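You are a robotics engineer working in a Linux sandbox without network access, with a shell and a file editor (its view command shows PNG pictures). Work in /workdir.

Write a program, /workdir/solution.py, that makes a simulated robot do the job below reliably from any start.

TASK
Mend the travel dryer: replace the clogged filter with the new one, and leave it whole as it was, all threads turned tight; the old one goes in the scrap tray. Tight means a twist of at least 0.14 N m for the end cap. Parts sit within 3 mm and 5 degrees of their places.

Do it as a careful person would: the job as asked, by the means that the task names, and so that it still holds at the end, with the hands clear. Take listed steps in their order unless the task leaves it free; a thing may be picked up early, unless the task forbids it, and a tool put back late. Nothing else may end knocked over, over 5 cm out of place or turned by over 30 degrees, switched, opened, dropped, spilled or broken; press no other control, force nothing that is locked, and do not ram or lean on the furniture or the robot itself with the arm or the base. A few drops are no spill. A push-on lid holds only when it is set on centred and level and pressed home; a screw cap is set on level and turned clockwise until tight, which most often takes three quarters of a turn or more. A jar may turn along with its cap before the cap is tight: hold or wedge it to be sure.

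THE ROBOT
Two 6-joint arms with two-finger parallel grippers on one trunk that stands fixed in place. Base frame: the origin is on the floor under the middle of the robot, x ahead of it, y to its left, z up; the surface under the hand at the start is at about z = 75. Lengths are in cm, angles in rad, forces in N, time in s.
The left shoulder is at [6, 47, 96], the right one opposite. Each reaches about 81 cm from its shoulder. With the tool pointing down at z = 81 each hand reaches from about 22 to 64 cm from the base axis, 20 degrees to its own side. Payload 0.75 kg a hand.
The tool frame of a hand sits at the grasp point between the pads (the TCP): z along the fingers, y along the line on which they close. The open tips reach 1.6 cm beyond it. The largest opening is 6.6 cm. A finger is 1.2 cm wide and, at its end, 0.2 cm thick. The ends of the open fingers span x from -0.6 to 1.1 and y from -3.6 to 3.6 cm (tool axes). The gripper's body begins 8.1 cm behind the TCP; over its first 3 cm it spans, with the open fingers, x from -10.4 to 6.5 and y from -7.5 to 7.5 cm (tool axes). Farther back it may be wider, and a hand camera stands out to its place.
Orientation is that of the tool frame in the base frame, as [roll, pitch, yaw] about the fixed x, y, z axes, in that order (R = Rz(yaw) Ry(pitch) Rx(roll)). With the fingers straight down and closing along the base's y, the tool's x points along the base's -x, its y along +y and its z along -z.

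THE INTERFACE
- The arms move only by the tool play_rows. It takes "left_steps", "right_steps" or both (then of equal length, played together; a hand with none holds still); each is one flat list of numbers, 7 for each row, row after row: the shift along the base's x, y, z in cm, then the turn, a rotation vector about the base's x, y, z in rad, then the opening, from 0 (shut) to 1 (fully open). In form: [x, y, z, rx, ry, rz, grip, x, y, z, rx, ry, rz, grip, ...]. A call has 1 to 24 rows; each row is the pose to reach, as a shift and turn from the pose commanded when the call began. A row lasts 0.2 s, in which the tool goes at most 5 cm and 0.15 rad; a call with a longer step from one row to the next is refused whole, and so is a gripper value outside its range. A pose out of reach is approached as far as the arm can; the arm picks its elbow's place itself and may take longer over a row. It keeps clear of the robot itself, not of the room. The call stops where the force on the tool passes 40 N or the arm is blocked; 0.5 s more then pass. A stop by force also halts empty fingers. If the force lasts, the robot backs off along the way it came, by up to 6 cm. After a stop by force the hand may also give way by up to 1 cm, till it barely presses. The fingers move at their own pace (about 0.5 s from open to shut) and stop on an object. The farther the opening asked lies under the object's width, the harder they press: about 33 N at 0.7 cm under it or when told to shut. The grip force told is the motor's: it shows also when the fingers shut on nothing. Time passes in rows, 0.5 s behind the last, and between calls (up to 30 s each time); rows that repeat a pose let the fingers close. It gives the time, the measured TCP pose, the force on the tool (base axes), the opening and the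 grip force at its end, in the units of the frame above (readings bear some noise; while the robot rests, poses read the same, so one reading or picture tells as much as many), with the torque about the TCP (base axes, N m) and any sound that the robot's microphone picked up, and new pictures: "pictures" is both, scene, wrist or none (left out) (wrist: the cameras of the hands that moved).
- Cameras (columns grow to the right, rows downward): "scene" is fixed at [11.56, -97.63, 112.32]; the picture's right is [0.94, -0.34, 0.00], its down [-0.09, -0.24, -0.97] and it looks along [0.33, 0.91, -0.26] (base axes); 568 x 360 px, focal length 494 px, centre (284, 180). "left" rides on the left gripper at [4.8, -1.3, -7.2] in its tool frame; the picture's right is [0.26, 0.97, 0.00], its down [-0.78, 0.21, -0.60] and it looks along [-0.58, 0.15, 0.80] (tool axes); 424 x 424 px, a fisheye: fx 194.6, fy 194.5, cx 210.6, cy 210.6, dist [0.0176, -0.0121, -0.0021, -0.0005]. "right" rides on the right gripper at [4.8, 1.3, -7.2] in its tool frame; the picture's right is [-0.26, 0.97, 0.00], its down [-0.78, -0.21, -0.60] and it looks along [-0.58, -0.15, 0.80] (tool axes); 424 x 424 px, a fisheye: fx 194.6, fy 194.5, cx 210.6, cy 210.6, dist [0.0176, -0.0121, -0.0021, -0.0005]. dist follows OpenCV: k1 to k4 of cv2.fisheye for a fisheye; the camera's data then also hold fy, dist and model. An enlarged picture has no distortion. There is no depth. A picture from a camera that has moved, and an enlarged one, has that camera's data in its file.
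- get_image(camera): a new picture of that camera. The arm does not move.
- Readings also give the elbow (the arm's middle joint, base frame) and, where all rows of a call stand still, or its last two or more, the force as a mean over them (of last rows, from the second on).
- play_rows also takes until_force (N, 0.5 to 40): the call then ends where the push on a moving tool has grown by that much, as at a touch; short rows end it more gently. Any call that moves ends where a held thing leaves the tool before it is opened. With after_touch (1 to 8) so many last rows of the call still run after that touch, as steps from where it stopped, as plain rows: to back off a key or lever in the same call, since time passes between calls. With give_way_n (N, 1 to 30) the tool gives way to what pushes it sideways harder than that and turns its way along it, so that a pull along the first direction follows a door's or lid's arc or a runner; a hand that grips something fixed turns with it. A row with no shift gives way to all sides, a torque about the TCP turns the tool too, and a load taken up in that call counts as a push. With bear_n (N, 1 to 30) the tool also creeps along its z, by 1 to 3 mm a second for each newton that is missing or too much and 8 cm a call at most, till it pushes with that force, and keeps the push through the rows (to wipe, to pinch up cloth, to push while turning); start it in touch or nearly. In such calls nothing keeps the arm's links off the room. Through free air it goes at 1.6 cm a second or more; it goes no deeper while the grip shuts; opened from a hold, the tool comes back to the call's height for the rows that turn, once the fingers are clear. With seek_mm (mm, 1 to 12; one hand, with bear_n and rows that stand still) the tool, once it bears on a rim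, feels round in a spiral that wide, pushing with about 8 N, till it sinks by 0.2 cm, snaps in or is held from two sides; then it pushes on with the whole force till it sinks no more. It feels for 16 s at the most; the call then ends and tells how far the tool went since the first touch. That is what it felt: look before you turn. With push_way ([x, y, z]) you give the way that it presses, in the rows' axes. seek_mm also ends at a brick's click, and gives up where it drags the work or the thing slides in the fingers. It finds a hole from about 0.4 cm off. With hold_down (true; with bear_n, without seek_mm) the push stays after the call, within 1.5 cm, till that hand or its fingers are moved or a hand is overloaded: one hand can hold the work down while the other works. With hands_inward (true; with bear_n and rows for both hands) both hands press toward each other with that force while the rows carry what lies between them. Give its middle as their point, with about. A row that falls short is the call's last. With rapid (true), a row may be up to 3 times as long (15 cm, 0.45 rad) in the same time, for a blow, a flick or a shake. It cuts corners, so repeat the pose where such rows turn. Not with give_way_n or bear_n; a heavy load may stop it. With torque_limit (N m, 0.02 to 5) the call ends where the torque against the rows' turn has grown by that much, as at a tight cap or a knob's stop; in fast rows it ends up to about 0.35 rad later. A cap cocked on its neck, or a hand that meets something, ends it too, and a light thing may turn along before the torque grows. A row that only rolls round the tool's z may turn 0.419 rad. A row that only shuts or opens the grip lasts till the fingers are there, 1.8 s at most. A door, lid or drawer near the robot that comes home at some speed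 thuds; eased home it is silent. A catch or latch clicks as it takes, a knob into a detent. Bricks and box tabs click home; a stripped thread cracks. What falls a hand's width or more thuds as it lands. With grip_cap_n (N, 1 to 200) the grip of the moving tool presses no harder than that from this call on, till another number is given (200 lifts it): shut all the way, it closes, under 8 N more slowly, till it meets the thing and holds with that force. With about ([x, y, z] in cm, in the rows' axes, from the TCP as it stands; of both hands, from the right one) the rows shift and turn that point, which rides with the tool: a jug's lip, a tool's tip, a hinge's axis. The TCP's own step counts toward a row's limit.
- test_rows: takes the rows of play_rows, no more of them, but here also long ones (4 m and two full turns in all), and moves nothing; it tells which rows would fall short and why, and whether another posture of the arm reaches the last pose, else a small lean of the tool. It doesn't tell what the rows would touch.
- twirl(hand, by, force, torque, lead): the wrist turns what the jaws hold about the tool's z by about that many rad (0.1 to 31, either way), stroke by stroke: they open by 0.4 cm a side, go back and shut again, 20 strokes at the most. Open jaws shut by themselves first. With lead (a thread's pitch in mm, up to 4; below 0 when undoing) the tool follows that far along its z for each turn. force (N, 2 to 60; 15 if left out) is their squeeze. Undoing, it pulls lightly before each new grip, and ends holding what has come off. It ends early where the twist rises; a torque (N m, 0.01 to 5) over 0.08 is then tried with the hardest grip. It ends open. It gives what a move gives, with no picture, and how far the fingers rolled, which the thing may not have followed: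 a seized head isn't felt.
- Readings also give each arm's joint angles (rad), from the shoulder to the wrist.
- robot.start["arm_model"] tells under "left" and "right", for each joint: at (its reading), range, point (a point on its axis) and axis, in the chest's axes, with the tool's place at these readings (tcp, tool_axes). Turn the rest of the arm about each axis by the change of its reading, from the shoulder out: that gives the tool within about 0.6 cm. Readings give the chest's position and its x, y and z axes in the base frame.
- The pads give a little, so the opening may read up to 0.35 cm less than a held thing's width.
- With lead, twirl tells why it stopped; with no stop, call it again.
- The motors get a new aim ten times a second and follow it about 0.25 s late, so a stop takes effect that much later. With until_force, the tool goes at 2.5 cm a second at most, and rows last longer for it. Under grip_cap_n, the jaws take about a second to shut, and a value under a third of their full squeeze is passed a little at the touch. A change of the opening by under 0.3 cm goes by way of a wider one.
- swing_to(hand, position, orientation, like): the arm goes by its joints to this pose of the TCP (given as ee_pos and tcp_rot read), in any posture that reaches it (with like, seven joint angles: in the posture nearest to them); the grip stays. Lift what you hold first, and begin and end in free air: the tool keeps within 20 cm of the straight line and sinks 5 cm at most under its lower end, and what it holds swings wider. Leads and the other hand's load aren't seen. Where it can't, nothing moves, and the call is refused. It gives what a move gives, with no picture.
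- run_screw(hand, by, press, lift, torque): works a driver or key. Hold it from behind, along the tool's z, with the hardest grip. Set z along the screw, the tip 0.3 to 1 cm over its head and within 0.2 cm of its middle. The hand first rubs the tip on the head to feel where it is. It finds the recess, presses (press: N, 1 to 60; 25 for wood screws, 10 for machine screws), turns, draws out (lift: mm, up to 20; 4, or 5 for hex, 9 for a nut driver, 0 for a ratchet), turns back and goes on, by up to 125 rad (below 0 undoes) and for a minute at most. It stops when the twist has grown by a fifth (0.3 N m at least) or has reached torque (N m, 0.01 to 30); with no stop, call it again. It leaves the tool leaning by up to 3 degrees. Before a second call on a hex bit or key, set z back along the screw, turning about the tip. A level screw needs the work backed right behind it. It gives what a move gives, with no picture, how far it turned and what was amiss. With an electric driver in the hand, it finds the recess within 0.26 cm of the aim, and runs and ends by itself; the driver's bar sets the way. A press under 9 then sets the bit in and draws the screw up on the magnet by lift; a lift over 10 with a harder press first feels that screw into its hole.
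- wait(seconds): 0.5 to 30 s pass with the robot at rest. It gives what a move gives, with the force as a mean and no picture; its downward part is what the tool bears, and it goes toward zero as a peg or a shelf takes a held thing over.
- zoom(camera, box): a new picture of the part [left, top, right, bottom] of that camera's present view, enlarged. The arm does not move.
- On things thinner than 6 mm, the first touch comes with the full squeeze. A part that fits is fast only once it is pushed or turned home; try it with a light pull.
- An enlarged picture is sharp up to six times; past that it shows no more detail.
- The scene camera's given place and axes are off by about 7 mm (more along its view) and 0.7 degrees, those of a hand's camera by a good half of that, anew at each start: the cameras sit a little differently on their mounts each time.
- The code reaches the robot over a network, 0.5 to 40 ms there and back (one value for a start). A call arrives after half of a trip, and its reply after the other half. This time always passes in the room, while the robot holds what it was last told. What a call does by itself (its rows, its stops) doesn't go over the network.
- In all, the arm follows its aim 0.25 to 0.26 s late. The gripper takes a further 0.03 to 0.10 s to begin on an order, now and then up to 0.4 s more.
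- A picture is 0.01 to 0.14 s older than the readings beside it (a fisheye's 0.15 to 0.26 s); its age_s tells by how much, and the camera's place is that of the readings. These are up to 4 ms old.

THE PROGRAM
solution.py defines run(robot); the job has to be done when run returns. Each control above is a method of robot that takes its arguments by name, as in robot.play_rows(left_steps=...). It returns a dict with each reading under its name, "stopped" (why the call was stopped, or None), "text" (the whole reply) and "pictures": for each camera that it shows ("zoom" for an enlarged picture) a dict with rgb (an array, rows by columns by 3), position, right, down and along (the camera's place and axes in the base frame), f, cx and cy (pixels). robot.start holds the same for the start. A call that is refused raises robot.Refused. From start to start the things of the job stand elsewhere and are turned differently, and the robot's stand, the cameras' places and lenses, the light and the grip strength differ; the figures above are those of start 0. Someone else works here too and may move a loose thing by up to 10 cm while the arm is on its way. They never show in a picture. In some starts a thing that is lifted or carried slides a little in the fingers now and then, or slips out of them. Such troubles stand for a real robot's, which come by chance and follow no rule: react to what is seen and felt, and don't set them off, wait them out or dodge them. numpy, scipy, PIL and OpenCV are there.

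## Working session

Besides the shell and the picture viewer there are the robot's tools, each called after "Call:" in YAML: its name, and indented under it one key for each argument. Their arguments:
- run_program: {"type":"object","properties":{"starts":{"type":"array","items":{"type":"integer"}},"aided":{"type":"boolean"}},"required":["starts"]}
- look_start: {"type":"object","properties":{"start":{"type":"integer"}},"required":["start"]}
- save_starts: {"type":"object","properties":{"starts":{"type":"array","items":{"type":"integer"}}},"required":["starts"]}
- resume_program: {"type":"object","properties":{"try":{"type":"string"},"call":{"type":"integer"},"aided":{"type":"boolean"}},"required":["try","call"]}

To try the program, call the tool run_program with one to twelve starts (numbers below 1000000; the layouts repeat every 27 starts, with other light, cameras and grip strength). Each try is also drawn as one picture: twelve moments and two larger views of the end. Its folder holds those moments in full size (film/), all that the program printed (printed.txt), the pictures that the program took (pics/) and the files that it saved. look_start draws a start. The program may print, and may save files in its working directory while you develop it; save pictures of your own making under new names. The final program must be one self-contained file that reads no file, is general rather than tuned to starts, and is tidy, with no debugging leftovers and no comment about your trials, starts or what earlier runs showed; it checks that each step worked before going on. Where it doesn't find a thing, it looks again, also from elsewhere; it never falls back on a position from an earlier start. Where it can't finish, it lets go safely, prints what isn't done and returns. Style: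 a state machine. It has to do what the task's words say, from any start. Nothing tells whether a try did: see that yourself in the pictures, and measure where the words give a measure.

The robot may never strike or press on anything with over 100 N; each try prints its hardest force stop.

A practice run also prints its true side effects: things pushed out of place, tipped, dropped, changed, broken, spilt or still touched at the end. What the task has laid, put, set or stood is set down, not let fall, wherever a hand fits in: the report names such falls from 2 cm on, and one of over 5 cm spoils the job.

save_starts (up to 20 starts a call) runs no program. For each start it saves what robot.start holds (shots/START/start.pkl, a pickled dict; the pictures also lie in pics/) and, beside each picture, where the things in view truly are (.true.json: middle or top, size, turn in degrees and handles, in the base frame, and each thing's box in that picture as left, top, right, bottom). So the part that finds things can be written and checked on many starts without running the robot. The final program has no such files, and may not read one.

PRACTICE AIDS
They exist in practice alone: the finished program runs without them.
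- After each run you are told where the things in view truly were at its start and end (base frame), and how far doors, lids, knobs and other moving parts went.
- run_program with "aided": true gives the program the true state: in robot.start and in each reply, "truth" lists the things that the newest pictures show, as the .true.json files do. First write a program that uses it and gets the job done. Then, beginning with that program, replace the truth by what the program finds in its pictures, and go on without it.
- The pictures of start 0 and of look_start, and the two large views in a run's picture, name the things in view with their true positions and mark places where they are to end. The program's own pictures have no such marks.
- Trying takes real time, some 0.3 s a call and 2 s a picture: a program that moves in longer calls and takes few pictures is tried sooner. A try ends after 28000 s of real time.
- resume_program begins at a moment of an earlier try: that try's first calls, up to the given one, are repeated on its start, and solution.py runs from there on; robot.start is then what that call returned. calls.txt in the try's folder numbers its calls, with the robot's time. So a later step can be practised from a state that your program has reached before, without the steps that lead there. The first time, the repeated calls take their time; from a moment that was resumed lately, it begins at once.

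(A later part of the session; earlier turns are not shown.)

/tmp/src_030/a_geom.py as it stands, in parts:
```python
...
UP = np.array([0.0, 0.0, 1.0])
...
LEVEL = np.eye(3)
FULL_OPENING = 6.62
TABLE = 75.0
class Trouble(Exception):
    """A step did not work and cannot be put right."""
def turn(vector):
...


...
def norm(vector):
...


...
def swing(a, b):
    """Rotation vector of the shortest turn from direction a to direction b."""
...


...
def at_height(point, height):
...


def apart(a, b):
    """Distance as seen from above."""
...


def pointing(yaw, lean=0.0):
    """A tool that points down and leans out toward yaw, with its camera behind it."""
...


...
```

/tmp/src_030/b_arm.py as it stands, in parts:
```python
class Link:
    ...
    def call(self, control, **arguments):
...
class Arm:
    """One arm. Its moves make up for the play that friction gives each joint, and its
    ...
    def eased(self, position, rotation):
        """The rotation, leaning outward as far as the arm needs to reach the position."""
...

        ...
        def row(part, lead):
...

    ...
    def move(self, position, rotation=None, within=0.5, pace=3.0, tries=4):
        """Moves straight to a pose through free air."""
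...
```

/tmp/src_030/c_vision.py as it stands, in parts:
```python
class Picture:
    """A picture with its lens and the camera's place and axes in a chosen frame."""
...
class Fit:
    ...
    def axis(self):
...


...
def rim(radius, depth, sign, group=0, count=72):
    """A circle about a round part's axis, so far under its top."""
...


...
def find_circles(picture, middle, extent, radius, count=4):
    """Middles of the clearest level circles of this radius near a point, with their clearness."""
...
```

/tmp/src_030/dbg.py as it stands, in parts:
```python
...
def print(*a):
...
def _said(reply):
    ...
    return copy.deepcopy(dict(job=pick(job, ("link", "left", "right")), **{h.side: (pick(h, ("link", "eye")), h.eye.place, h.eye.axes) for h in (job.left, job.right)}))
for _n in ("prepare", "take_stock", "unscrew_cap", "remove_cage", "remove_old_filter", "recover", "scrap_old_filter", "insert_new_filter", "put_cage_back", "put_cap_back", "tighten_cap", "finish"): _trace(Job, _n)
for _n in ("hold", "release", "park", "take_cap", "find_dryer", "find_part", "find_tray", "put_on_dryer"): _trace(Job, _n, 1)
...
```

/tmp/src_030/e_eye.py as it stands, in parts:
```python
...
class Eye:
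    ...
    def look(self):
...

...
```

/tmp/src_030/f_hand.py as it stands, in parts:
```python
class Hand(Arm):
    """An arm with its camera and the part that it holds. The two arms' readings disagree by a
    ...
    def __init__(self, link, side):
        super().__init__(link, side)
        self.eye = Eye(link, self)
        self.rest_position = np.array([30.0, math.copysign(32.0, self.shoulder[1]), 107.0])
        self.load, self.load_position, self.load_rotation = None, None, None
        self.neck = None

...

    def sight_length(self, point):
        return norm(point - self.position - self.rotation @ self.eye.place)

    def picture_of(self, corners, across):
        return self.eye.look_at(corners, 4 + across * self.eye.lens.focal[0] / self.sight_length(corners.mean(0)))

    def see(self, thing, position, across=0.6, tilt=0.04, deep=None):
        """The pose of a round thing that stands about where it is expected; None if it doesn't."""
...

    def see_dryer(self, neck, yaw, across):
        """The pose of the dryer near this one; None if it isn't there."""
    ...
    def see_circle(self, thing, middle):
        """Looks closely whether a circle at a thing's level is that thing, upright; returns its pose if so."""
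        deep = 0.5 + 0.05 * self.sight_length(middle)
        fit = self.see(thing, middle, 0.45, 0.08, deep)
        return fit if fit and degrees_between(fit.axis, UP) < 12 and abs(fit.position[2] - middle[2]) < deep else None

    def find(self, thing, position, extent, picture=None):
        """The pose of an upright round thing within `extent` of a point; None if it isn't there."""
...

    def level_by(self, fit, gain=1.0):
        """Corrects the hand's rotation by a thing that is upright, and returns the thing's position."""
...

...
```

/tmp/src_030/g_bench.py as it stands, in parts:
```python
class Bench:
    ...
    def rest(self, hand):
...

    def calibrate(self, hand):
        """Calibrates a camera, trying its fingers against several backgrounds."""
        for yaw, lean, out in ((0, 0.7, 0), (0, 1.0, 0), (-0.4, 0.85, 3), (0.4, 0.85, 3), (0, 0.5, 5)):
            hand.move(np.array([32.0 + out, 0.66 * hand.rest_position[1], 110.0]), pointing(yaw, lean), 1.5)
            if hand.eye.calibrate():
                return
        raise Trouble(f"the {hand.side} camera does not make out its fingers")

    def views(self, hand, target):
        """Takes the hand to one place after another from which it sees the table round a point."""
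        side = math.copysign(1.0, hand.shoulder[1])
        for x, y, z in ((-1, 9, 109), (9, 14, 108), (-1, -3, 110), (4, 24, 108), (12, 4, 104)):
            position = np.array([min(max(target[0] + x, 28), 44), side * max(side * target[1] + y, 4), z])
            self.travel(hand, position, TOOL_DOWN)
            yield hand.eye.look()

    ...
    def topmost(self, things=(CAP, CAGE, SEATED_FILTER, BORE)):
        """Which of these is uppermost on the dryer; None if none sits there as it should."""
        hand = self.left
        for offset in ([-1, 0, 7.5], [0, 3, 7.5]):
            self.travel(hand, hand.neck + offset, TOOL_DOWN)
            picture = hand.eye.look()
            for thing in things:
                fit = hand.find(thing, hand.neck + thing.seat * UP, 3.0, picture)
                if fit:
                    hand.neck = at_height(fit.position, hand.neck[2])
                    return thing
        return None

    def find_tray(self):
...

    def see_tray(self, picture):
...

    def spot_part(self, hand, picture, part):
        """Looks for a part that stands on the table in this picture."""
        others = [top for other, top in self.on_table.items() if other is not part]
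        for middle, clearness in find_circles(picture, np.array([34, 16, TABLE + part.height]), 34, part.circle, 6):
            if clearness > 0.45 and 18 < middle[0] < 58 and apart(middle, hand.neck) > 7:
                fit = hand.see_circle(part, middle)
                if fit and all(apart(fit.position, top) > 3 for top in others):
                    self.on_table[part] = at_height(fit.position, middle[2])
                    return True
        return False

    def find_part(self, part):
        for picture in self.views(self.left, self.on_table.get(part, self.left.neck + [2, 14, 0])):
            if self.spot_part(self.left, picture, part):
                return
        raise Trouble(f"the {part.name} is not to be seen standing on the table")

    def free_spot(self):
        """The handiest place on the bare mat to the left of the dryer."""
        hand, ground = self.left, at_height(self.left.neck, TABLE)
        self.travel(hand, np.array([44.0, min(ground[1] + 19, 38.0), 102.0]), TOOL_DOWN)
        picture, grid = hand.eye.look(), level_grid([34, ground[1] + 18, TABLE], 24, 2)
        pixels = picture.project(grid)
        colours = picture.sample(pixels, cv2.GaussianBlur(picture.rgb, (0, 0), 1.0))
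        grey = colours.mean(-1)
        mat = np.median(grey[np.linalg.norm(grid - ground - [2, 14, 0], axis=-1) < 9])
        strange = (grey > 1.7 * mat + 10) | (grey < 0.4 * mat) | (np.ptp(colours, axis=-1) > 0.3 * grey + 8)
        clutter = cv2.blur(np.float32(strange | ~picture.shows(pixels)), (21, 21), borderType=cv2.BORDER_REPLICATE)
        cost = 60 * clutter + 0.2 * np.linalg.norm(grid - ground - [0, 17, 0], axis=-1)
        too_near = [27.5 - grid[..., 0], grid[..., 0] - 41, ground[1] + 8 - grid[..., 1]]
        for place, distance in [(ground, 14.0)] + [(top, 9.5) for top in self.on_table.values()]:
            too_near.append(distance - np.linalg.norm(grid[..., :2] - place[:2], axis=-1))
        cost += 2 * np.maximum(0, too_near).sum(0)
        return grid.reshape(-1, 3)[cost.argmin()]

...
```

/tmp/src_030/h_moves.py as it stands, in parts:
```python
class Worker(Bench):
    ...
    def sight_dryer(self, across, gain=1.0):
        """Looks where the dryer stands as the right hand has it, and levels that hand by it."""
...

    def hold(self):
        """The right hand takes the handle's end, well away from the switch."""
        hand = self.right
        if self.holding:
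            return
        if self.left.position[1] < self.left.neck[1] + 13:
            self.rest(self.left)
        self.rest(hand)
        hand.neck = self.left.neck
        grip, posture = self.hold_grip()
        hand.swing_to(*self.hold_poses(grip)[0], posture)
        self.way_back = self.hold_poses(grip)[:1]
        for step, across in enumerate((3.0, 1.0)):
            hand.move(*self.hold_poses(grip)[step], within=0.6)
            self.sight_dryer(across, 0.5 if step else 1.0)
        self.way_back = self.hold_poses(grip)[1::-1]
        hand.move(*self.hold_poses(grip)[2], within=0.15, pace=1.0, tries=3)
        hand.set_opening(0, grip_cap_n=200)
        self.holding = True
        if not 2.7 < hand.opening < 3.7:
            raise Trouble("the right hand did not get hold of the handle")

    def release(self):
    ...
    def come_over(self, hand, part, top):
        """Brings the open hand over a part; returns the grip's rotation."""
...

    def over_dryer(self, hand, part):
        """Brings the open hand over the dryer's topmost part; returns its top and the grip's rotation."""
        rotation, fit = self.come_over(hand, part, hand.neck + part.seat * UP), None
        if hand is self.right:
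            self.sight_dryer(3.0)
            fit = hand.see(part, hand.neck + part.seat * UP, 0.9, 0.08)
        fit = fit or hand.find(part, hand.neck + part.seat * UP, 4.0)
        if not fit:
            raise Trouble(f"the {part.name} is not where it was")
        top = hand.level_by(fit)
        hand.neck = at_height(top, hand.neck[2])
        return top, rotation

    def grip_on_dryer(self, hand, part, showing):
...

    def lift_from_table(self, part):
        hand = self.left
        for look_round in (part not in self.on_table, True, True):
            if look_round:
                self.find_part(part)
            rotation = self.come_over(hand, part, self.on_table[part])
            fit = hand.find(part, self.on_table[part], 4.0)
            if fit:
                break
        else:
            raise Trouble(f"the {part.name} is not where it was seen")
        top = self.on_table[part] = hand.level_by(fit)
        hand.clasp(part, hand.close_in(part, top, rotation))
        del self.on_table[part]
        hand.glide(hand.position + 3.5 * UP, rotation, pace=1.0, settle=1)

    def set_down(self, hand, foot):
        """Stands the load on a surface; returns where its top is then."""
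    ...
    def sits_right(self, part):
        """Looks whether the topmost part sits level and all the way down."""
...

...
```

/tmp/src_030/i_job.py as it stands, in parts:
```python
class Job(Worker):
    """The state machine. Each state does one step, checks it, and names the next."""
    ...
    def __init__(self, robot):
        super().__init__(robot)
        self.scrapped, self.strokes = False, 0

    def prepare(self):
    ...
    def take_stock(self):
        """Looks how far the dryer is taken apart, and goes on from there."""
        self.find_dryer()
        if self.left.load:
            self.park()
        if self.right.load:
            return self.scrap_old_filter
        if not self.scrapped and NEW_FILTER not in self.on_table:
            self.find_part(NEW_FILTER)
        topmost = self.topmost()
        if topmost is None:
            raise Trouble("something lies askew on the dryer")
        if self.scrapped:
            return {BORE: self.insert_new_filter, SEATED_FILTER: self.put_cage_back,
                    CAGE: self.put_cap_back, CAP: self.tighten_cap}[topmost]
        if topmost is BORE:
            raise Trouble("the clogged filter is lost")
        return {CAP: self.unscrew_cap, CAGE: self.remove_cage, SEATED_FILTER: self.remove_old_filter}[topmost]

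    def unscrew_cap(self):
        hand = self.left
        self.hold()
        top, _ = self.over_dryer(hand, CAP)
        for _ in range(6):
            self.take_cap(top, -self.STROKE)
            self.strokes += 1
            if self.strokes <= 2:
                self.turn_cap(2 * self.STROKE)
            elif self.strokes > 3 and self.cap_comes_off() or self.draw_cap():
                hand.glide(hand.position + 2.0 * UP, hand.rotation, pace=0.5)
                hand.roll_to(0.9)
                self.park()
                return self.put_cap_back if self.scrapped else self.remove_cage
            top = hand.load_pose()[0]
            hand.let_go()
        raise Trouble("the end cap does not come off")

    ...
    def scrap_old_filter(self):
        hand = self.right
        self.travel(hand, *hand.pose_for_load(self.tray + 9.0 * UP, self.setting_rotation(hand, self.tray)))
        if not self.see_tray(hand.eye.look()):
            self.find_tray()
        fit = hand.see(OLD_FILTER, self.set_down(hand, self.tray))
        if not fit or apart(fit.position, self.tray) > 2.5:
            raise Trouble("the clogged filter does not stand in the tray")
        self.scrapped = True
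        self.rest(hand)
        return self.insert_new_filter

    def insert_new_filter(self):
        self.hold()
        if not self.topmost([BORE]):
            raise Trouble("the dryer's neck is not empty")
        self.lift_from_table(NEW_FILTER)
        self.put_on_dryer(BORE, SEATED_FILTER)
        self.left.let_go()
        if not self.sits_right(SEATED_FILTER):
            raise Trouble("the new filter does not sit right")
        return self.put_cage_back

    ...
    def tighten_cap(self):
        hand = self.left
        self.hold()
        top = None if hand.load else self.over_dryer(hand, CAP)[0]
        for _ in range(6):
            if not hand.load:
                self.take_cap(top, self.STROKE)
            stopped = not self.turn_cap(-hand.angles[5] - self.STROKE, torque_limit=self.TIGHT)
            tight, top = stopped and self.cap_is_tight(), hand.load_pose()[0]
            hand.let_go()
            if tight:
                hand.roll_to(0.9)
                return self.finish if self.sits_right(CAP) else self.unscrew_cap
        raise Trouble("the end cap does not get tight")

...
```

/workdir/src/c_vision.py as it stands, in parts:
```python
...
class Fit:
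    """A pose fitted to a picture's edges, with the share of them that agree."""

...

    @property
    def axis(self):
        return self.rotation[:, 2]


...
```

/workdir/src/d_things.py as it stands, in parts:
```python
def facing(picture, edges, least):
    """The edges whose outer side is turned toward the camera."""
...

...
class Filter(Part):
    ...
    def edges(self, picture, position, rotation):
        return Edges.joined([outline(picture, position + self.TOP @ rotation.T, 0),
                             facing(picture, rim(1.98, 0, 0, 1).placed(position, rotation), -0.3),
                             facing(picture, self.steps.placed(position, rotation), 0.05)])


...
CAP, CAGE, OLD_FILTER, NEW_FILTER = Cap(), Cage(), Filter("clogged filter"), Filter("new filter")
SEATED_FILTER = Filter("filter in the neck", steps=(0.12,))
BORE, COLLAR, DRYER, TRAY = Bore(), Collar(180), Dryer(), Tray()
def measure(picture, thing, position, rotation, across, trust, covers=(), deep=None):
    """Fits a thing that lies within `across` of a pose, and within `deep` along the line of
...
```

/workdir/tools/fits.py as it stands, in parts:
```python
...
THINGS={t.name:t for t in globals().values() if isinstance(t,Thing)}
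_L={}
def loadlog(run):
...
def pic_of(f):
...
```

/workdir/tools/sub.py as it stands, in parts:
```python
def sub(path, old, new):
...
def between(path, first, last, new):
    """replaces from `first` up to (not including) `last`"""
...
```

View /tmp/m.png

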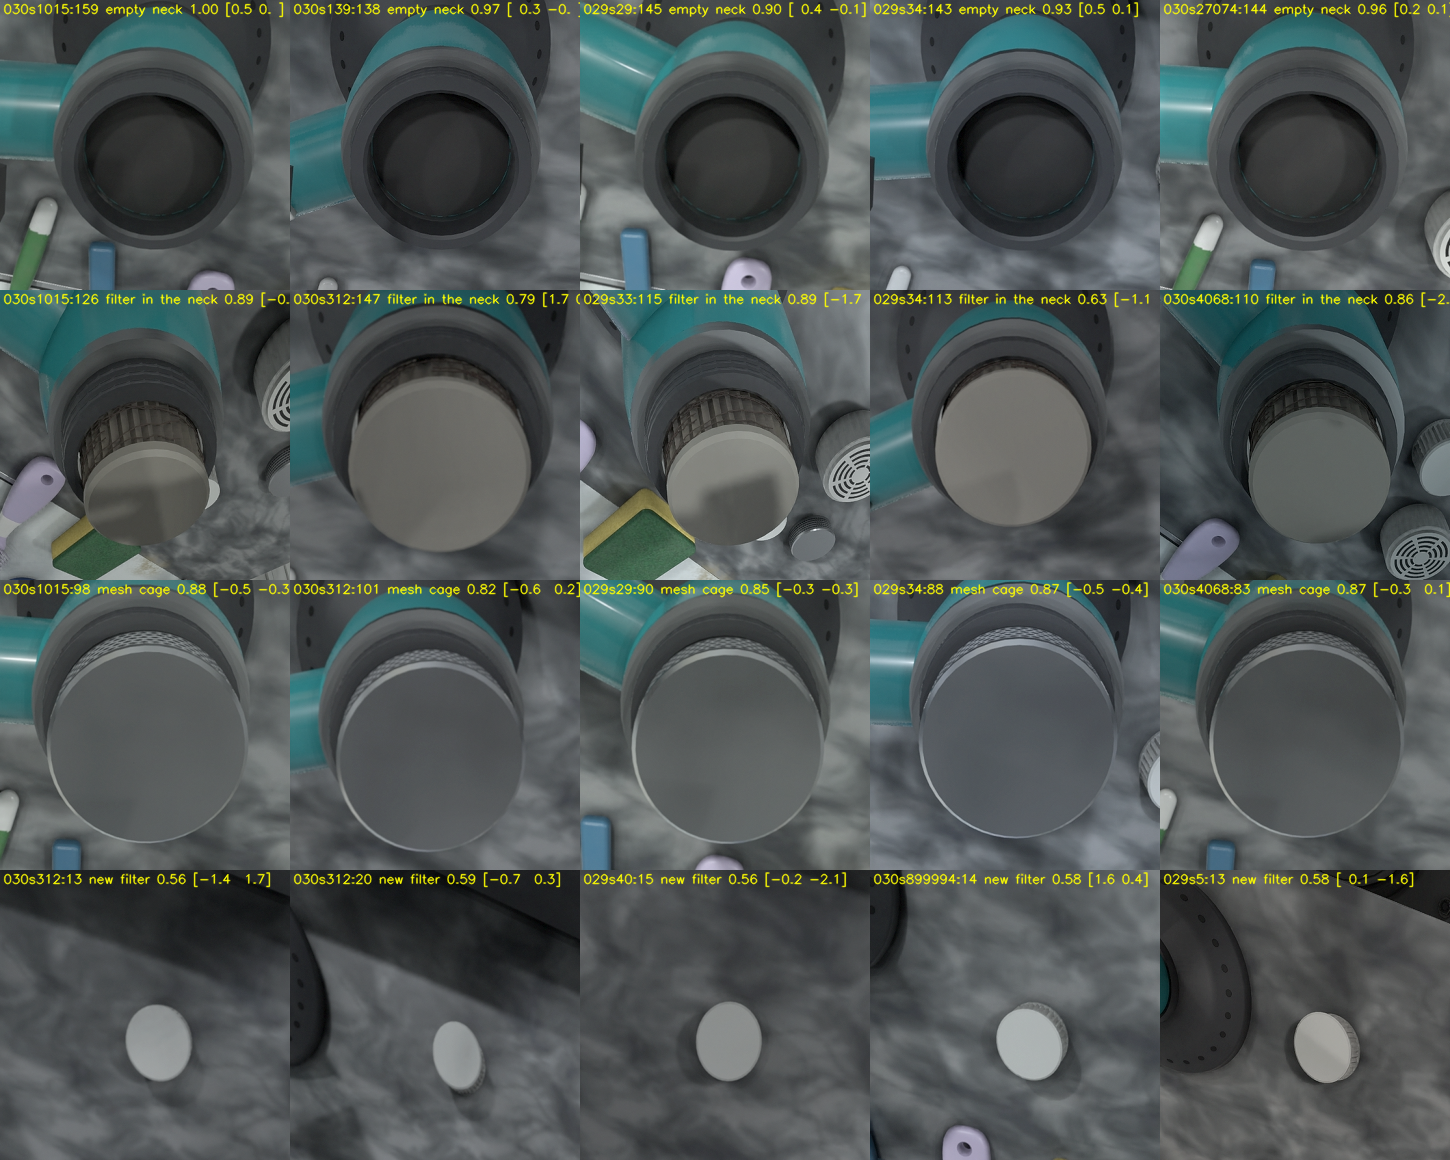

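```bash
cd /workdir; python3 - <<'E'
p='src/d_things.py'; s=open(p).read()
s=s.replace("facing(picture, rim(1.98, 0, 0, 1).placed","facing(picture, rim(1.98, 0, 0, 1, 30).placed")
open(p,'w').write(s)
E
cat > /tmp/t5.py <<'E'
import sys
R=sys.argv[1]; sys.argv=['x']
__name__='m'
exec(open('/workdir/tools/fits.py').read())
out=[]
for d in sorted(glob.glob(f'/workdir/runs/{R}_*')):
    run=d.split('/')[-1]; L=loadlog(run)
    st=[s for n,name,s in L['states'] if name=='remove_old_filter'][0]
    for f in L['fits']:
        th=THINGS[f['thing']]
        if isinstance(th,Filter):
            p=pic_of(f); r=measure(p,th,*f['args'])
            out.append((run,f['n'],th.name,f['fit'][2],r.share,r.position-f['fit'][0],np.degrees(f['fit'][1][:2,2]),np.degrees(r.axis[:2]),f['args'][2]))
            if f['args'][2]==0.9: print(run,'right z - left z',round(f['fit'][0][2]-1.6-st['left'][0]['neck'][2],2),flush=True)
    _L.clear()
pickle.dump(out,open(f'/tmp/sh{R}.pkl','wb'))
E
(python3 /tmp/t5.py 029 > /tmp/o29.txt &  python3 /tmp/t5.py 030 > /tmp/o30.txt; wait); cat /tmp/o29.txt /tmp/o30.txt | awk '{printf "%s ", $NF}'; echo; python3 - <<'E'
import pickle,numpy as np
np.set_printoptions(precision=2,suppress=True,linewidth=200)
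o=pickle.load(open('/tmp/sh029.pkl','rb'))+pickle.load(open('/tmp/sh030.pkl','rb'))
g=[x for x in o if x[3]>0.6]
print(len(g),'dpos pct',np.percentile([np.linalg.norm(x[5]) for x in g],[50,90,98,100]),'dtilt',np.percentile([np.linalg.norm(x[6]-x[7]) for x in g],[50,90,98,100]),'share',np.percentile([x[4] for x in g],[0,2,10,50]))
for x in o:
    if (x[3]>0.6 and (np.linalg.norm(x[5])>0.12 or np.linalg.norm(x[6]-x[7])>1.5 or x[4]<0.62)) or (x[3]<=0.6 and x[4]>0.55): print(x[0][4:],x[1],x[2],round(x[3],2),round(x[4],2),x[5],x[6].round(1),x[7].round(1),x[8])
E
```

```text
0.02 -1.03 -0.18 0.13 0.27 -0.14 -0.19 -0.26 -0.21 0.65 0.43 -0.46 0.82 0.45 0.41 0.47 0.34 -0.03 -0.11 0.04 -0.03 -0.21 0.06 -0.54 0.04 0.09 0.01 0.08 
424 dpos pct [0.   0.   0.02 0.18] dtilt [0.01 0.04 0.13 1.41] share [0.62 0.68 0.73 0.82]
start11 159 new filter 0.52 0.59 [-0.16  0.32  0.11] [-11.2 -14.1] [-15.8   5.5] 1.2
start17 158 new filter 0.53 0.6 [ 0.    0.03 -0.02] [-19.8  -5.9] [-20.6  -4.5] 1.2
start29 13 new filter 0.55 0.63 [-0.  0.  0.] [1. 0.] [1. 0.] 0.45
start29 163 new filter 0.43 0.63 [ 0.22  0.11 -0.89] [-0.9 -1. ] [0.5 0.2] 1.4
start29 163 new filter 0.43 0.64 [ 0.78  0.06 -0.3 ] [-22.    4.3] [0.5 0.2] 1.2
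start29 167 new filter 0.35 0.68 [ 0.85 -0.12 -0.8 ] [-8.9  4. ] [-0.2 -0. ] 1.2
start29 169 filter in the neck 0.4 0.7 [0.35 0.04 0.25] [-20.2  12.8] [ 0.1 -0.3] 1.2
start35 159 new filter 0.39 0.7 [0.2  0.05 1.57] [-1.9  0.4] [-0.2 -0.1] 1.4
start35 161 new filter 0.44 0.7 [ 0.15  0.03 -0.07] [-3.2 -0.7] [-0.1  0. ] 1.4
start35 163 filter in the neck 0.56 0.6 [ 0.    0.   -0.01] [-7.  -7.7] [-7.  -7.7] 1.4
start37 154 new filter 0.44 0.62 [ 0.15  0.03 -0.06] [-3.5 -1.8] [-0.4 -1.2] 1.4
start37 154 new filter 0.46 0.59 [0.51 0.01 0.7 ] [-27.9   6.2] [-18.6   2.6] 1.2
start39 157 new filter 0.49 0.62 [-0.    0.05  0.09] [-25.9  -2.1] [-21.9   1.2] 1.2
start40 15 new filter 0.56 0.75 [-0.    0.01  0.  ] [-0.2 -2.1] [-1.   0.5] 0.45
start5 13 new filter 0.58 0.62 [-0.03  0.07  0.23] [ 0.1 -1.6] [-0.2 -0.6] 0.45
start53 13 new filter 0.55 0.61 [ 0.  0. -0.] [-1.  -3.4] [-1.  -3.4] 0.45
start1015 13 new filter 0.57 0.67 [ 0. -0. -0.] [2.4 0.4] [2.4 0.4] 0.45
start312 13 new filter 0.56 0.69 [0. 0. 0.] [-1.4  1.7] [-1.3  1.8] 0.45
start312 20 new filter 0.59 0.71 [-0.01 -0.01 -0.03] [-0.7  0.3] [-0.6  0.3] 0.45
start312 125 filter in the neck 0.55 0.59 [ 0.15  0.03 -0.31] [-0.8 -2.9] [-3.3  1. ] 0.9
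start312 127 filter in the neck 0.56 0.59 [ 0.16  0.03 -0.3 ] [-1.5 -3.4] [-3.2  0.8] 0.45
start312 184 filter in the neck 0.56 0.59 [ 0.21 -0.08 -0.04] [-2.6  1.2] [1.5 3.3] 0.9
start312 186 filter in the neck 0.49 0.6 [ 0.28 -0.06 -0.42] [-2.8  1.7] [-2.7  0.9] 0.45
start312 213 filter in the neck 0.58 0.6 [ 0.16  0.04 -0.29] [-1.1 -3.7] [-3.   0.6] 0.9
start324052 166 filter in the neck 0.45 0.73 [0.54 0.17 0.02] [-19.1  -5.2] [ 0.2 -0.3] 1.4
start324052 166 filter in the neck 0.44 0.56 [-0.79 -0.33  1.22] [-12.2 -14.5] [-8.3 -8.6] 1.2
start4068 157 new filter 0.55 0.61 [ 0.01 -0.01  0.  ] [-16.    1.4] [-15.5   0.7] 1.2
start540054 13 new filter 0.6 0.65 [-0.06  0.02  0.17] [-1.4  0.8] [-0.1  0.6] 0.45
start81103 166 new filter 0.43 0.58 [-0.55 -0.16  2.2 ] [-25.7   1.7] [-14.7  -0. ] 1.2
start899994 14 new filter 0.58 0.67 [-0. -0. -0.] [1.6 0.4] [1.6 0.4] 0.45
start899994 126 filter in the neck 0.6 0.67 [ 0.01 -0.   -0.04] [ 0.3 -1.5] [-0.2 -1. ] 0.9
start899994 128 filter in the neck 0.58 0.66 [ 0.01 -0.   -0.05] [ 0.6 -1.7] [-0.2 -1.2] 0.45
```

```bash
cd /workdir; cat tools/sub.py; python3 - <<'E'
import sys; sys.path.insert(0,'tools')
from sub import *
sub('src/g_bench.py','''            picture = hand.eye.look()
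            for thing in things:
                fit = hand.find(thing, hand.neck + thing.seat * UP, 3.0, picture)
                if fit:
                    hand.neck = at_height(fit.position, hand.neck[2])
                    return thing
        return None
''','''            picture, fits = hand.eye.look(), {}
            for thing in things:
                fit = hand.find(thing, hand.neck + thing.seat * UP, 3.0, picture)
                if fit:
                    fits[thing] = fit
                    if fit.share > 0.8:
                        break
            if fits:
                thing = max(fits, key=lambda thing: fits[thing].share)
                hand.neck = at_height(fits[thing].position, hand.neck[2])
                return thing
        return None
''')
sub('src/h_moves.py','''        rotation, fit = self.come_over(hand, part, hand.neck + part.seat * UP), None
        if hand is self.right:
            self.sight_dryer(3.0)
            fit = hand.see(part, hand.neck + part.seat * UP, 0.9, 0.08)
        fit = fit or hand.find(part, hand.neck + part.seat * UP, 4.0)
        if not fit:
            raise Trouble(f"the {part.name} is not where it was")
        top = hand.level_by(fit)
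        hand.neck = at_height(top, hand.neck[2])
        return top, rotation
''','''        rotation = self.come_over(hand, part, hand.neck + part.seat * UP)
        for step in ([0, 0, 0], [-2.5, 0, 0], [2.5, 2.5, 1.5]):
            hand.move(hand.position + step, rotation, within=1.0)
            fit = self.see_on_dryer(hand, part)
            if fit:
                top = hand.level_by(fit)
                hand.neck = at_height(top, hand.neck[2])
                return top, rotation
        raise Trouble(f"the {part.name} is not where it was")
''')
sub('src/h_moves.py','''    def over_dryer(self, hand, part):
''','''    def see_on_dryer(self, hand, part):
        """The pose of the dryer's topmost part. The right hand goes by the teal body to find it."""
        body = hand is self.right and hand.see_dryer(hand.neck, self.handle_yaw, 3.0)
        if body:
            sight = body.position - hand.camera
            neck = hand.camera + sight * (hand.neck[2] - hand.camera[2]) / sight[2]
            fit = hand.see(part, neck + part.seat * UP, 0.9, 0.08, 1.4)
            if fit:
                return fit
        return hand.find(part, hand.neck + part.seat * UP, 4.0)

    def over_dryer(self, hand, part):
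''')
sub('src/f_hand.py','''    def sight_length(self, point):
        return norm(point - self.position - self.rotation @ self.eye.place)
''','''    @property
    def camera(self):
        return self.position + self.rotation @ self.eye.place
''')
s=open('src/f_hand.py').read()
s=s.replace("self.sight_length(corners.mean(0))","norm(corners.mean(0) - self.camera)").replace("self.sight_length(middle)","norm(middle - self.camera)")
open('src/f_hand.py','w').write(s)
E
grep -n "sight_length\|sight_dryer" src/[a-z]_*.py src/dbg.py; python3 - <<'E'
import pickle,numpy as np
d=pickle.load(open('/workdir/runs/030_start312/log.pkl','rb')); print(d['start']['arm_model']['left']['range'])
E
```

```text
def sub(path, old, new):
    path='/workdir/src/'+path; s=open(path).read(); assert s.count(old)==1,(path,old,s.count(old)); open(path,'w').write(s.replace(old,new))
def between(path, first, last, new):
    """replaces from `first` up to (not including) `last`"""
    path='/workdir/src/'+path; s=open(path).read(); assert s.count(first)==1,(first,s.count(first)); i=s.index(first); j=s.index(last,i) if last else len(s); open(path,'w').write(s[:i]+new+s[j:])
src/f_hand.py:45:    def sight_length(self, point):
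src/f_hand.py:49:        return self.eye.look_at(corners, 4 + across * self.eye.lens.focal[0] / self.sight_length(corners.mean(0)))
src/f_hand.py:72:        deep = 0.5 + 0.05 * self.sight_length(middle)
src/h_moves.py:34:    def sight_dryer(self, across, gain=1.0):
src/h_moves.py:56:            self.sight_dryer(across, 0.5 if step else 1.0)
src/h_moves.py:87:            self.sight_dryer(3.0)
[[-3.05433, 3.05433], [-1.81514, 1.22173], [0.0, 0.0], [0.03491, 3.10669], [-3.05433, 3.05433], [-1.8326, 2.19911], [-3.05433, 3.05433]]Traceback (most recent call last):
  File "<stdin>", line 3, in <module>
  File "/workdir/tools/sub.py", line 2, in sub
    path='/workdir/src/'+path; s=open(path).read(); assert s.count(old)==1,(path,old,s.count(old)); open(path,'w').write(s.replace(old,new))
                                 ~~~~^^^^^^
FileNotFoundError: [Errno 2] No such file or directory: '/workdir/src/src/g_bench.py'
```

```bash
cd /workdir; python3 - <<'E'
import sys; sys.path.insert(0,'tools')
from sub import *
sub('g_bench.py','''            picture = hand.eye.look()
            for thing in things:
                fit = hand.find(thing, hand.neck + thing.seat * UP, 3.0, picture)
                if fit:
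                    hand.neck = at_height(fit.position, hand.neck[2])
                    return thing
        return None
''','''            picture, fits = hand.eye.look(), {}
            for thing in things:
                fit = hand.find(thing, hand.neck + thing.seat * UP, 3.0, picture)
                if fit:
                    fits[thing] = fit
                    if fit.share > 0.8:
                        break
            if fits:
                thing = max(fits, key=lambda thing: fits[thing].share)
                hand.neck = at_height(fits[thing].position, hand.neck[2])
                return thing
        return None
''')
sub('h_moves.py','''        rotation, fit = self.come_over(hand, part, hand.neck + part.seat * UP), None
        if hand is self.right:
            self.sight_dryer(3.0)
            fit = hand.see(part, hand.neck + part.seat * UP, 0.9, 0.08)
        fit = fit or hand.find(part, hand.neck + part.seat * UP, 4.0)
        if not fit:
            raise Trouble(f"the {part.name} is not where it was")
        top = hand.level_by(fit)
        hand.neck = at_height(top, hand.neck[2])
        return top, rotation
''','''        rotation = self.come_over(hand, part, hand.neck + part.seat * UP)
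        for step in ([0, 0, 0], [-2.5, 0, 0], [2.5, 2.5, 1.5]):
            hand.move(hand.position + step, hand.eased(hand.position + step, rotation), within=1.0)
            fit = self.see_on_dryer(hand, part)
            if fit:
                top = hand.level_by(fit)
                hand.neck = at_height(top, hand.neck[2])
                return top, rotation
        raise Trouble(f"the {part.name} is not where it was")
''')
sub('h_moves.py','''    def over_dryer(self, hand, part):
''','''    def see_on_dryer(self, hand, part):
        """The pose of the dryer's topmost part. The right hand goes by the teal body to find it."""
        body = hand is self.right and hand.see_dryer(hand.neck, self.handle_yaw, 3.0)
        if body:
            sight = body.position - hand.camera
            neck = hand.camera + sight * (hand.neck[2] - hand.camera[2]) / sight[2]
            fit = hand.see(part, neck + part.seat * UP, 0.9, 0.08, 1.4)
            if fit:
                return fit
        return hand.find(part, hand.neck + part.seat * UP, 4.0)

    def over_dryer(self, hand, part):
''')
sub('f_hand.py','''    def sight_length(self, point):
        return norm(point - self.position - self.rotation @ self.eye.place)
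''','''    @property
    def camera(self):
        return self.position + self.rotation @ self.eye.place
''')
s=open('src/f_hand.py').read()
s=s.replace("self.sight_length(corners.mean(0))","norm(corners.mean(0) - self.camera)").replace("self.sight_length(middle)","norm(middle - self.camera)")
open('src/f_hand.py','w').write(s)
E
cat > /tmp/t6.py <<'E'
import sys
sys.argv=['x']
__name__='m'
exec(open('/workdir/tools/fits.py').read())
np.set_printoptions(precision=1)
for d in sorted(glob.glob('/workdir/runs/029_*')+glob.glob('/workdir/runs/030_*')):
    run=d.split('/')[-1]; L=loadlog(run); F=L['fits']
    for k,f in enumerate(F):
        if f['thing']=='filter in the neck' and f['args'][2]==0.9:
            dr=[g for g in F if g['n']==f['n']-1 and g['thing']=='dryer']; g=max(dr,key=lambda g:g['fit'][2])
            # undo the levelling: put the filter's picture into the frame of the dryer's picture
            ch=turn(swing(g['fit'][1][:,2],UP)); p=pic_of(f); p0=Picture(p.data,g['place'],ch.T@p.axes)
            covers=[g['place']+(c-p.place)@ch for c in f['args'][4]]
            z=g['args'][0][2]; sight=g['fit'][0]-g['place']; neck=g['place']+sight*(z-g['place'][2])/sight[2]
            r=measure(p0,SEATED_FILTER,neck+1.6*UP,LEVEL,0.9,(1,1,1,.08,.08,1e-4),covers,1.4)
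            print(run,f['n'],f"old {f['fit'][2]:.2f} tilt",np.degrees(f['fit'][1][:2,2]),'dryer tilt',np.degrees(g['fit'][1][:2,2]),f"new {r.share:.2f}",np.degrees(r.axis[:2]),r.position-neck-1.6*UP)
    _L.clear()
E
python3 /tmp/t6.py
```

```text
029_start11 115 old 0.83 tilt [-1.7  0.7] dryer tilt [5.5 1.3] new 0.85 [3.8 2. ] [ 0.  -0.1  0.1]
029_start17 111 old 0.81 tilt [-2.3  2.1] dryer tilt [ 0.9 -0.2] new 0.85 [-1.3  1.9] [ 0.3  0.9 -1. ]
029_start21 124 old 0.83 tilt [-1.8  2.8] dryer tilt [ 1.2 -1.9] new 0.86 [-0.6  0.9] [-0.1  0.1 -0.2]
029_start29 115 old 0.75 tilt [-1.9  3.9] dryer tilt [-0.2 -4.3] new 0.83 [-2.  -0.2] [-0.2 -0.1  0.2]
029_start33 115 old 0.89 tilt [-1.7  0.8] dryer tilt [ 0.4 -1.1] new 0.92 [-1.2 -0.3] [-0.2 -0.3  0.3]
029_start34 113 old 0.63 tilt [-1.1  0.4] dryer tilt [-1.1 -0.5] new 0.66 [-3.9 -0.3] [-0.3  0.  -0.2]
029_start35 112 old 0.87 tilt [-0.8  0.3] dryer tilt [ 1.  -0.3] new 0.88 [ 0.1 -0. ] [-0.1  0.1 -0.2]
029_start37 108 old 0.86 tilt [-0.5  0.1] dryer tilt [-0.4  0.5] new 0.88 [-0.8  0.6] [-0.2 -0.3 -0.3]
029_start39 113 old 0.79 tilt [-1.9  3.8] dryer tilt [ 2.6 -3.4] new 0.85 [0.7 0.5] [ 0.   0.1 -0.3]
029_start40 122 old 0.86 tilt [-0.3 -0.3] dryer tilt [ 1.3 -0.1] new 0.83 [ 0.9 -0.3] [-0.2 -0.4  0.7]
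029_start5 112 old 0.80 tilt [-1.9  2.7] dryer tilt [ 2.4 -3.8] new 0.83 [ 0.5 -1.1] [-0.2 -0.4  0.5]
029_start53 124 old 0.87 tilt [-1.7  2.8] dryer tilt [ 2.1 -1.2] new 0.86 [0.4 1.5] [ 0.3  0.5 -0.5]
030_start1015 126 old 0.89 tilt [-0.1 -0.4] dryer tilt [ 1.4 -0.1] new 0.90 [ 1.3 -0.5] [-0.4 -0.9  0.8]
030_start11116 111 old 0.86 tilt [-0.3 -0.2] dryer tilt [-0.8 -0.9] new 0.90 [-1.  -1.1] [-0.3 -0.6  0.5]
030_start139 110 old 0.74 tilt [-0.8 -0.6] dryer tilt [5.4 2.6] new 0.80 [4.6 2. ] [ 0.1 -0.1  0.4]
030_start210003 117 old 0.88 tilt [0.1 0.4] dryer tilt [ 1.5 -0.7] new 0.90 [ 1.6 -0.3] [-0.4 -1.1  0.5]
030_start27074 111 old 0.82 tilt [-0.1 -0.5] dryer tilt [1.1 2.1] new 0.80 [1.  1.7] [-0.2 -0.5  0.3]
030_start312 125 old 0.55 tilt [-0.8 -2.9] dryer tilt [-1.9  0.3] new 0.77 [-2.1  0.4] [-0.5  0.1 -0.3]
030_start312 154 old 0.54 tilt [-1.2 -2.6] dryer tilt [-0.1 -0.4] new 0.75 [-0.2  0.2] [-0.4  0.1 -0.5]
030_start312 184 old 0.56 tilt [-2.6  1.2] dryer tilt [-0.1  0.3] new 0.81 [-0.2  0.5] [-0.2  0.2 -0.5]
030_start312 213 old 0.58 tilt [-1.1 -3.7] dryer tilt [0.1 0.4] new 0.79 [-0.   0.3] [-0.3  0.  -0.4]
030_start324052 118 old 0.86 tilt [-1.2 -0.1] dryer tilt [-0.6 -2.2] new 0.86 [-1.8 -2.4] [-0.1  0.1 -0.2]
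030_start4068 110 old 0.86 tilt [-2.6  3.6] dryer tilt [ 2.  -3.5] new 0.90 [-0.6  0.1] [-0.1  0.   0. ]
030_start540054 111 old 0.79 tilt [-1.5  3.1] dryer tilt [ 1.6 -2.8] new 0.83 [0.1 0.2] [ 0.1  0.3 -0.5]
030_start809974 109 old 0.84 tilt [-0.7 -0.5] dryer tilt [-0.   0.8] new 0.88 [-0.7  0.2] [-0.2 -0.3  0. ]
030_start81103 114 old 0.89 tilt [-1.   0.4] dryer tilt [-2.3 -1. ] new 0.90 [-3.4 -0.6] [-0.2 -0.2  0.1]
030_start899994 126 old 0.60 tilt [ 0.3 -1.5] dryer tilt [0.2 4.1] new 0.80 [-1.1  1.2] [-0.1  0.   0. ]
030_start899994 153 old 0.74 tilt [-1.4 -4.1] dryer tilt [0.1 0.6] new 0.81 [-1.3 -3.5] [-0.  -0.  -0.2]
```

```bash
cd /workdir; for s in 27074 81103 4068 210003; do echo $s; grep "see new filter" runs/030_start$s/debug.txt | head -4 | cut -c1-140; grep "lean left" runs/030_start$s/debug.txt | head -3; done; ls shots | head -40 | tr '\n' ' '
```

```text
27074
  #13 see new filter: [29.59 34.96 76.98] d=[ 0.02 -0.25 -1.02] tilt=[ 0.7 -5.9] share=0.72 
  #149 see new filter: [29.84 30.92 77.88] d=[ 0.17 -0.05 -0.12] tilt=[3.  0.4] share=0.82 
  #151 see new filter: [30.62 30.86 77.84] d=[ 0.43 -0.1  -0.06] tilt=[-0.1  0.6] share=0.85 
  #153 see new filter: [30.62 30.99 77.83] d=[ 0.01  0.11 -0.01] tilt=[-0.1  0.2] share=0.83 
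    lean left [-4.9  2.6  0. ] [31.75 16.07 93.76]
    lean left [-4.9  3.1  0. ] [31.45 16.25 93.59]
    lean left [-4.5  0.2 -0.1] [30.19 30.96 77.89]
81103
  #13 see new filter: [39.32 21.97 78.61] d=[-0.15  0.24  0.61] tilt=[0.9 6.2] share=0.67 
  #151 see new filter: [40.01 25.51 78.01] d=[0.06 0.02 0.01] tilt=[-1.7  0.1] share=0.83 
  #153 see new filter: [40.38 25.66 77.97] d=[ 0.57  0.14 -0.02] tilt=[-0.8 -0.4] share=0.81 
  #155 see new filter: [40.3  25.64 77.97] d=[-0.06 -0.01  0.01] tilt=[-0.2 -0.2] share=0.79 
    lean left [ 5.1 -3.5  0. ] [35.62 10.05 93.99]
    lean left [ 5.2 -2.9 -0. ] [35.6  10.04 93.74]
    lean left [ 5.1 -1.2 -0.1] [39.81 25.52 77.99]
4068
  #13 see new filter: [26.66 20.21 78.2 ] d=[-0.02  0.06  0.2 ] tilt=[2.4 1.3] share=0.70 
  #148 see new filter: [28.22 21.49 77.8 ] d=[ 0.21  0.02 -0.2 ] tilt=[-0.  -0.1] share=0.82 
  #150 see new filter: [28.28 21.49 77.77] d=[ 0.06  0.01 -0.02] tilt=[-0.2  0. ] share=0.81 
  #152 see new filter: [28.31 21.53 77.78] d=[0.04 0.03 0.  ] tilt=[-0.1 -0.1] share=0.82 
    lean left [ 0.4 -2.5  0. ] [31.19  7.97 93.8 ]
    lean left [ 0.4 -2.  -0. ] [30.77  8.3  93.4 ]
    lean left [ 0.3 -1.9  0. ] [28.22 21.48 77.8 ]
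210003
  #14 see new filter: [30.39 26.69 78.37] d=[-0.1  -0.08  0.37] tilt=[0.2 2.9] share=0.67 
  #154 see new filter: [31.11 28.35 77.94] d=[ 0.09  0.04 -0.06] tilt=[-0.9  0.2] share=0.80 
  #156 see new filter: [31.16 28.43 77.92] d=[ 0.15  0.06 -0.01] tilt=[-0.3 -0.1] share=0.82 
  #158 see new filter: [31.19 28.42 77.92] d=[ 0.04 -0.   -0.  ] tilt=[-0.3 -0.2] share=0.83 
    lean left [ 2.1 -2.   0. ] [25.45 13.14 94.12]
    lean left [ 2.1 -1.5 -0. ] [25.25 13.29 93.74]
    lean left [ 2.3 -0.6 -0. ] [31.01 28.37 77.93]
0 1 10 11 12 13 14 15 16 17 18 19 2 20 21 22 23 24 25 26 3 4 5 6 7 8 9 
```

Call:
save_starts:
  starts: [27074,81103,4068,210003]

```text
shots/27074: start.pkl, pics/000_scene.true.json, pics/000_right.true.json, pics/000_left.true.json
shots/81103: start.pkl, pics/000_scene.true.json, pics/000_right.true.json, pics/000_left.true.json
shots/4068: start.pkl, pics/000_scene.true.json, pics/000_right.true.json, pics/000_left.true.json
shots/210003: start.pkl, pics/000_scene.true.json, pics/000_right.true.json, pics/000_left.true.json
```

```bash
cd /workdir; python3 - <<'E'
import sys; sys.path.insert(0,'tools')
from sub import *
sub('f_hand.py','''        self.rest_position = np.array([30.0, math.copysign(32.0, self.shoulder[1]), 107.0])
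''','''        self.outward = np.array([0.0, math.copysign(1.0, self.shoulder[1]), 0.0])
        self.rest_position = np.array([30.0, 0.0, 107.0]) + 32 * self.outward
''')
sub('g_bench.py','''            hand.move(np.array([32.0 + out, 0.66 * hand.rest_position[1], 110.0]), pointing(yaw, lean), 1.5)''',
'''            hand.move([32 + out, 0, 110] + 21 * hand.outward, pointing(yaw, lean), 1.5)''')
sub('g_bench.py','''        side = math.copysign(1.0, hand.shoulder[1])
        for x, y, z in ((-1, 9, 109), (9, 14, 108), (-1, -3, 110), (4, 24, 108), (12, 4, 104)):
            position = np.array([min(max(target[0] + x, 28), 44), side * max(side * target[1] + y, 4), z])
''','''        for x, out, z in ((-1, 9, 109), (9, 14, 108), (-1, -3, 110), (4, 24, 108), (12, 4, 104)):
            position = [np.clip(target[0] + x, 28, 44), 0, z] + np.clip(hand.outward @ target + out, 4, 55) * hand.outward
''')
between('g_bench.py','    def spot_part(self','    def free_spot','''    def spot_part(self, hand, picture, part):
        """Looks for a part that stands on the table in this picture."""
        others = [top for other, top in self.on_table.items() if other is not part]
        area = [34, 0, TABLE + part.height] + 16 * hand.outward
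        for middle, clearness in find_circles(picture, area, 34, part.circle, 6):
            if clearness > 0.45 and 18 < middle[0] < 58 and apart(middle, hand.neck) > 7:
                fit = hand.see_circle(part, middle)
                if fit and all(apart(fit.position, top) > 3 for top in others):
                    self.on_table[part] = at_height(fit.position, middle[2])
                    return True
        return False

    def find_part(self, hand, part):
        for picture in self.views(hand, self.on_table.get(part, hand.neck + 14 * hand.outward)):
            if self.spot_part(hand, picture, part):
                return
        raise Trouble(f"the {part.name} is not to be seen standing on the table")

''')
sub('h_moves.py','''    def lift_from_table(self, part):
        hand = self.left
        for look_round in (part not in self.on_table, True, True):
            if look_round:
                self.find_part(part)
''','''    def lift_from_table(self, hand, part):
        for look_round in (part not in self.on_table, True, True):
            if look_round:
                self.find_part(hand, part)
''')
s=open('src/i_job.py').read()
s=s.replace("self.lift_from_table(","self.lift_from_table(self.left, ")
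open('src/i_job.py','w').write(s)
sub('i_job.py','''        self.scrapped, self.strokes = False, 0
''','''        self.emptied = self.scrapped = self.mended = False
        self.strokes = 0
''')
between('i_job.py','        if not self.scrapped and NEW_FILTER','    def unscrew_cap','''        if self.mended:
            return self.finish
        if not self.emptied and NEW_FILTER not in self.on_table:
            self.find_part(self.left, NEW_FILTER)
        topmost = self.topmost()
        if topmost is None:
            raise Trouble("something lies askew on the dryer")
        if self.emptied or topmost is BORE:
            return {BORE: self.insert_new_filter, SEATED_FILTER: self.put_cage_back,
                    CAGE: self.put_cap_back, CAP: self.tighten_cap}[topmost]
        return {CAP: self.unscrew_cap, CAGE: self.remove_cage, SEATED_FILTER: self.remove_old_filter}[topmost]

''')
sub('i_job.py','self.put_cap_back if self.scrapped else','self.put_cap_back if self.emptied else')
between('i_job.py','        fit = hand.see(OLD_FILTER','        self.lift_from_table(self.left, NEW_FILTER)','''        top = self.on_table[OLD_FILTER] = self.set_down(hand, self.tray)
        stands = hand.see(OLD_FILTER, top)
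        hand.move(hand.position + 8.0 * UP, within=1.0)
        self.scrapped = stands and self.see_tray(hand.eye.look()) and apart(top, self.tray) < 3.2
        self.rest(hand)
        return self.finish if self.mended else self.insert_new_filter

    def fetch_old_filter(self):
        """Picks up the clogged filter where it has come to stand beside the tray."""
        self.find_tray()
        self.find_part(self.right, OLD_FILTER)
        self.scrapped = apart(self.on_table[OLD_FILTER], self.tray) < 5.0
        if self.scrapped:
            return self.finish
        self.lift_from_table(self.right, OLD_FILTER)
        return self.scrap_old_filter

    def insert_new_filter(self):
        self.hold()
        if not self.topmost([BORE]):
            raise Trouble("the dryer's neck is not empty")
        self.emptied = True
''')
sub('i_job.py','''                return self.finish if self.sits_right(CAP) else self.unscrew_cap
''','''                self.mended = self.sits_right(CAP)
                return self.finish if self.mended else self.unscrew_cap
''')
sub('i_job.py','''        self.rest(self.left)
        self.release()

    def recover''','''        self.rest(self.left)
        self.release()
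        self.rest(self.right)
        return None if self.scrapped else self.fetch_old_filter

    def recover''')
E
sed -n 1,45p src/i_job.py
```

```text
class Job(Worker):
    """The state machine. Each state does one step, checks it, and names the next."""

    MOST_TROUBLES = 8
    MISHAPS = (Trouble, ValueError, cv2.error)

    def __init__(self, robot):
        super().__init__(robot)
        self.emptied = self.scrapped = self.mended = False
        self.strokes = 0

    def prepare(self):
        self.calibrate(self.right)
        self.rest(self.right)
        self.calibrate(self.left)
        return self.take_stock

    def take_stock(self):
        """Looks how far the dryer is taken apart, and goes on from there."""
        self.find_dryer()
        if self.left.load:
            self.park()
        if self.right.load:
            return self.scrap_old_filter
        if self.mended:
            return self.finish
        if not self.emptied and NEW_FILTER not in self.on_table:
            self.find_part(self.left, NEW_FILTER)
        topmost = self.topmost()
        if topmost is None:
            raise Trouble("something lies askew on the dryer")
        if self.emptied or topmost is BORE:
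            return {BORE: self.insert_new_filter, SEATED_FILTER: self.put_cage_back,
                    CAGE: self.put_cap_back, CAP: self.tighten_cap}[topmost]
        return {CAP: self.unscrew_cap, CAGE: self.remove_cage, SEATED_FILTER: self.remove_old_filter}[topmost]

    def unscrew_cap(self):
        hand = self.left
        self.hold()
        top, _ = self.over_dryer(hand, CAP)
        for _ in range(6):
            self.take_cap(top, -self.STROKE)
            self.strokes += 1
            if self.strokes <= 2:
                self.turn_cap(2 * self.STROKE)
```

```bash
cd /workdir; python3 - <<'E'
import sys; sys.path.insert(0,'tools')
from sub import *
sub('i_job.py','''        self.scrapped = stands and self.see_tray(hand.eye.look()) and apart(top, self.tray) < 3.2
        self.rest(hand)
''','''        if not (stands and self.see_tray(hand.eye.look()) and apart(top, self.tray) < 3.2):
            raise Trouble("the clogged filter does not stand in the tray")
        self.scrapped = True
        self.rest(hand)
''')
s=open('src/dbg.py').read()
s=s.replace('"scrap_old_filter", "insert_new_filter"','"scrap_old_filter", "fetch_old_filter", "insert_new_filter"')
open('src/dbg.py','w').write(s)
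E
cat > src/drops.py <<'E'


import fcntl
def _next_plan():
    with open("/workdir/plan.txt", "r+") as f:
        fcntl.flock(f, fcntl.LOCK_EX); lines = f.read().split("\n"); f.seek(0); f.truncate(); f.write("\n".join(lines[1:]))
    return eval(lines[0]) if lines[0] else None
DROP = dict(plan="unset", way=0.0, lined=0)
_clasp = Hand.clasp
def _clasped(self, *a, **k):
    DROP["way"] = 0.0; DROP["lined"] = 0; return _clasp(self, *a, **k)
Hand.clasp = _clasped
_line = Job.line_up
def _lined(self, *a, **k):
    DROP["lined"] += 1; return _line(self, *a, **k)
Job.line_up = _lined
_init = Job.__init__
def _inited(self, robot):
    _init(self, robot); DROP["job"] = self; DROP["plan"] = _next_plan(); print("PLAN", DROP["plan"])
Job.__init__ = _inited
_play2 = Arm.play
def _dropping(self, rows, **o):
    plan = DROP["plan"]
    if plan and getattr(self, "load", None) and plan[0] in self.load.name and plan[1] == DROP["job"].emptied and not o:
        rows = [np.array(r, float) for r in rows]; last = np.zeros(3)
        for k, r in enumerate(rows):
            DROP["way"] += norm(r[:3] - last); last = r[:3]
            if (DROP["way"] > plan[2] > 0) or (plan[2] < 0 and DROP["lined"] == -plan[2]):
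                DROP["plan"] = None; wide = min(1.0, (self.opening + 0.9) / FULL_OPENING)
                seq = rows[max(0, k - 14):k + 1] if k <= 14 else rows[:k + 1][-15:]
                seq = [(x, 0.0) for x in rows[:k + 1]][:16]; k = len(seq) - 1
                seq += [(rows[min(k + i, len(rows) - 1)], wide) for i in (1, 1, 1)]
                seq += [(seq[-1][0], 0.0)] * (24 - len(seq) if len(seq) > 17 else 7)
                flat = [float(v) for row, g in seq for v in (*row[:3], *(row[3:] @ self.correction), g)]
                out = self.link.call("play_rows", **{self.side + "_steps": flat})
                print("DROPPED", self.load.name, self.position.round(1), self.opening, _said(out)[:200]); return out
    return _play2(self, rows, **o)
Arm.play = _dropping
Job.MOST_TROUBLES = 3
E
cat > plan.txt <<'E'
("cap", False, 4.0)
("cap", False, 14)
("cage", False, 2.8)
("cage", False, 12)
("clogged", False, 2.8)
("clogged", False, 14)
("new", True, 18)
("new", True, -1)
("cage", True, -1)
("cap", True, -1)
("cap", True, 33)
("new", True, 33)
E
tools/b.sh src/drops.py && echo ok
```

```text
ok
```

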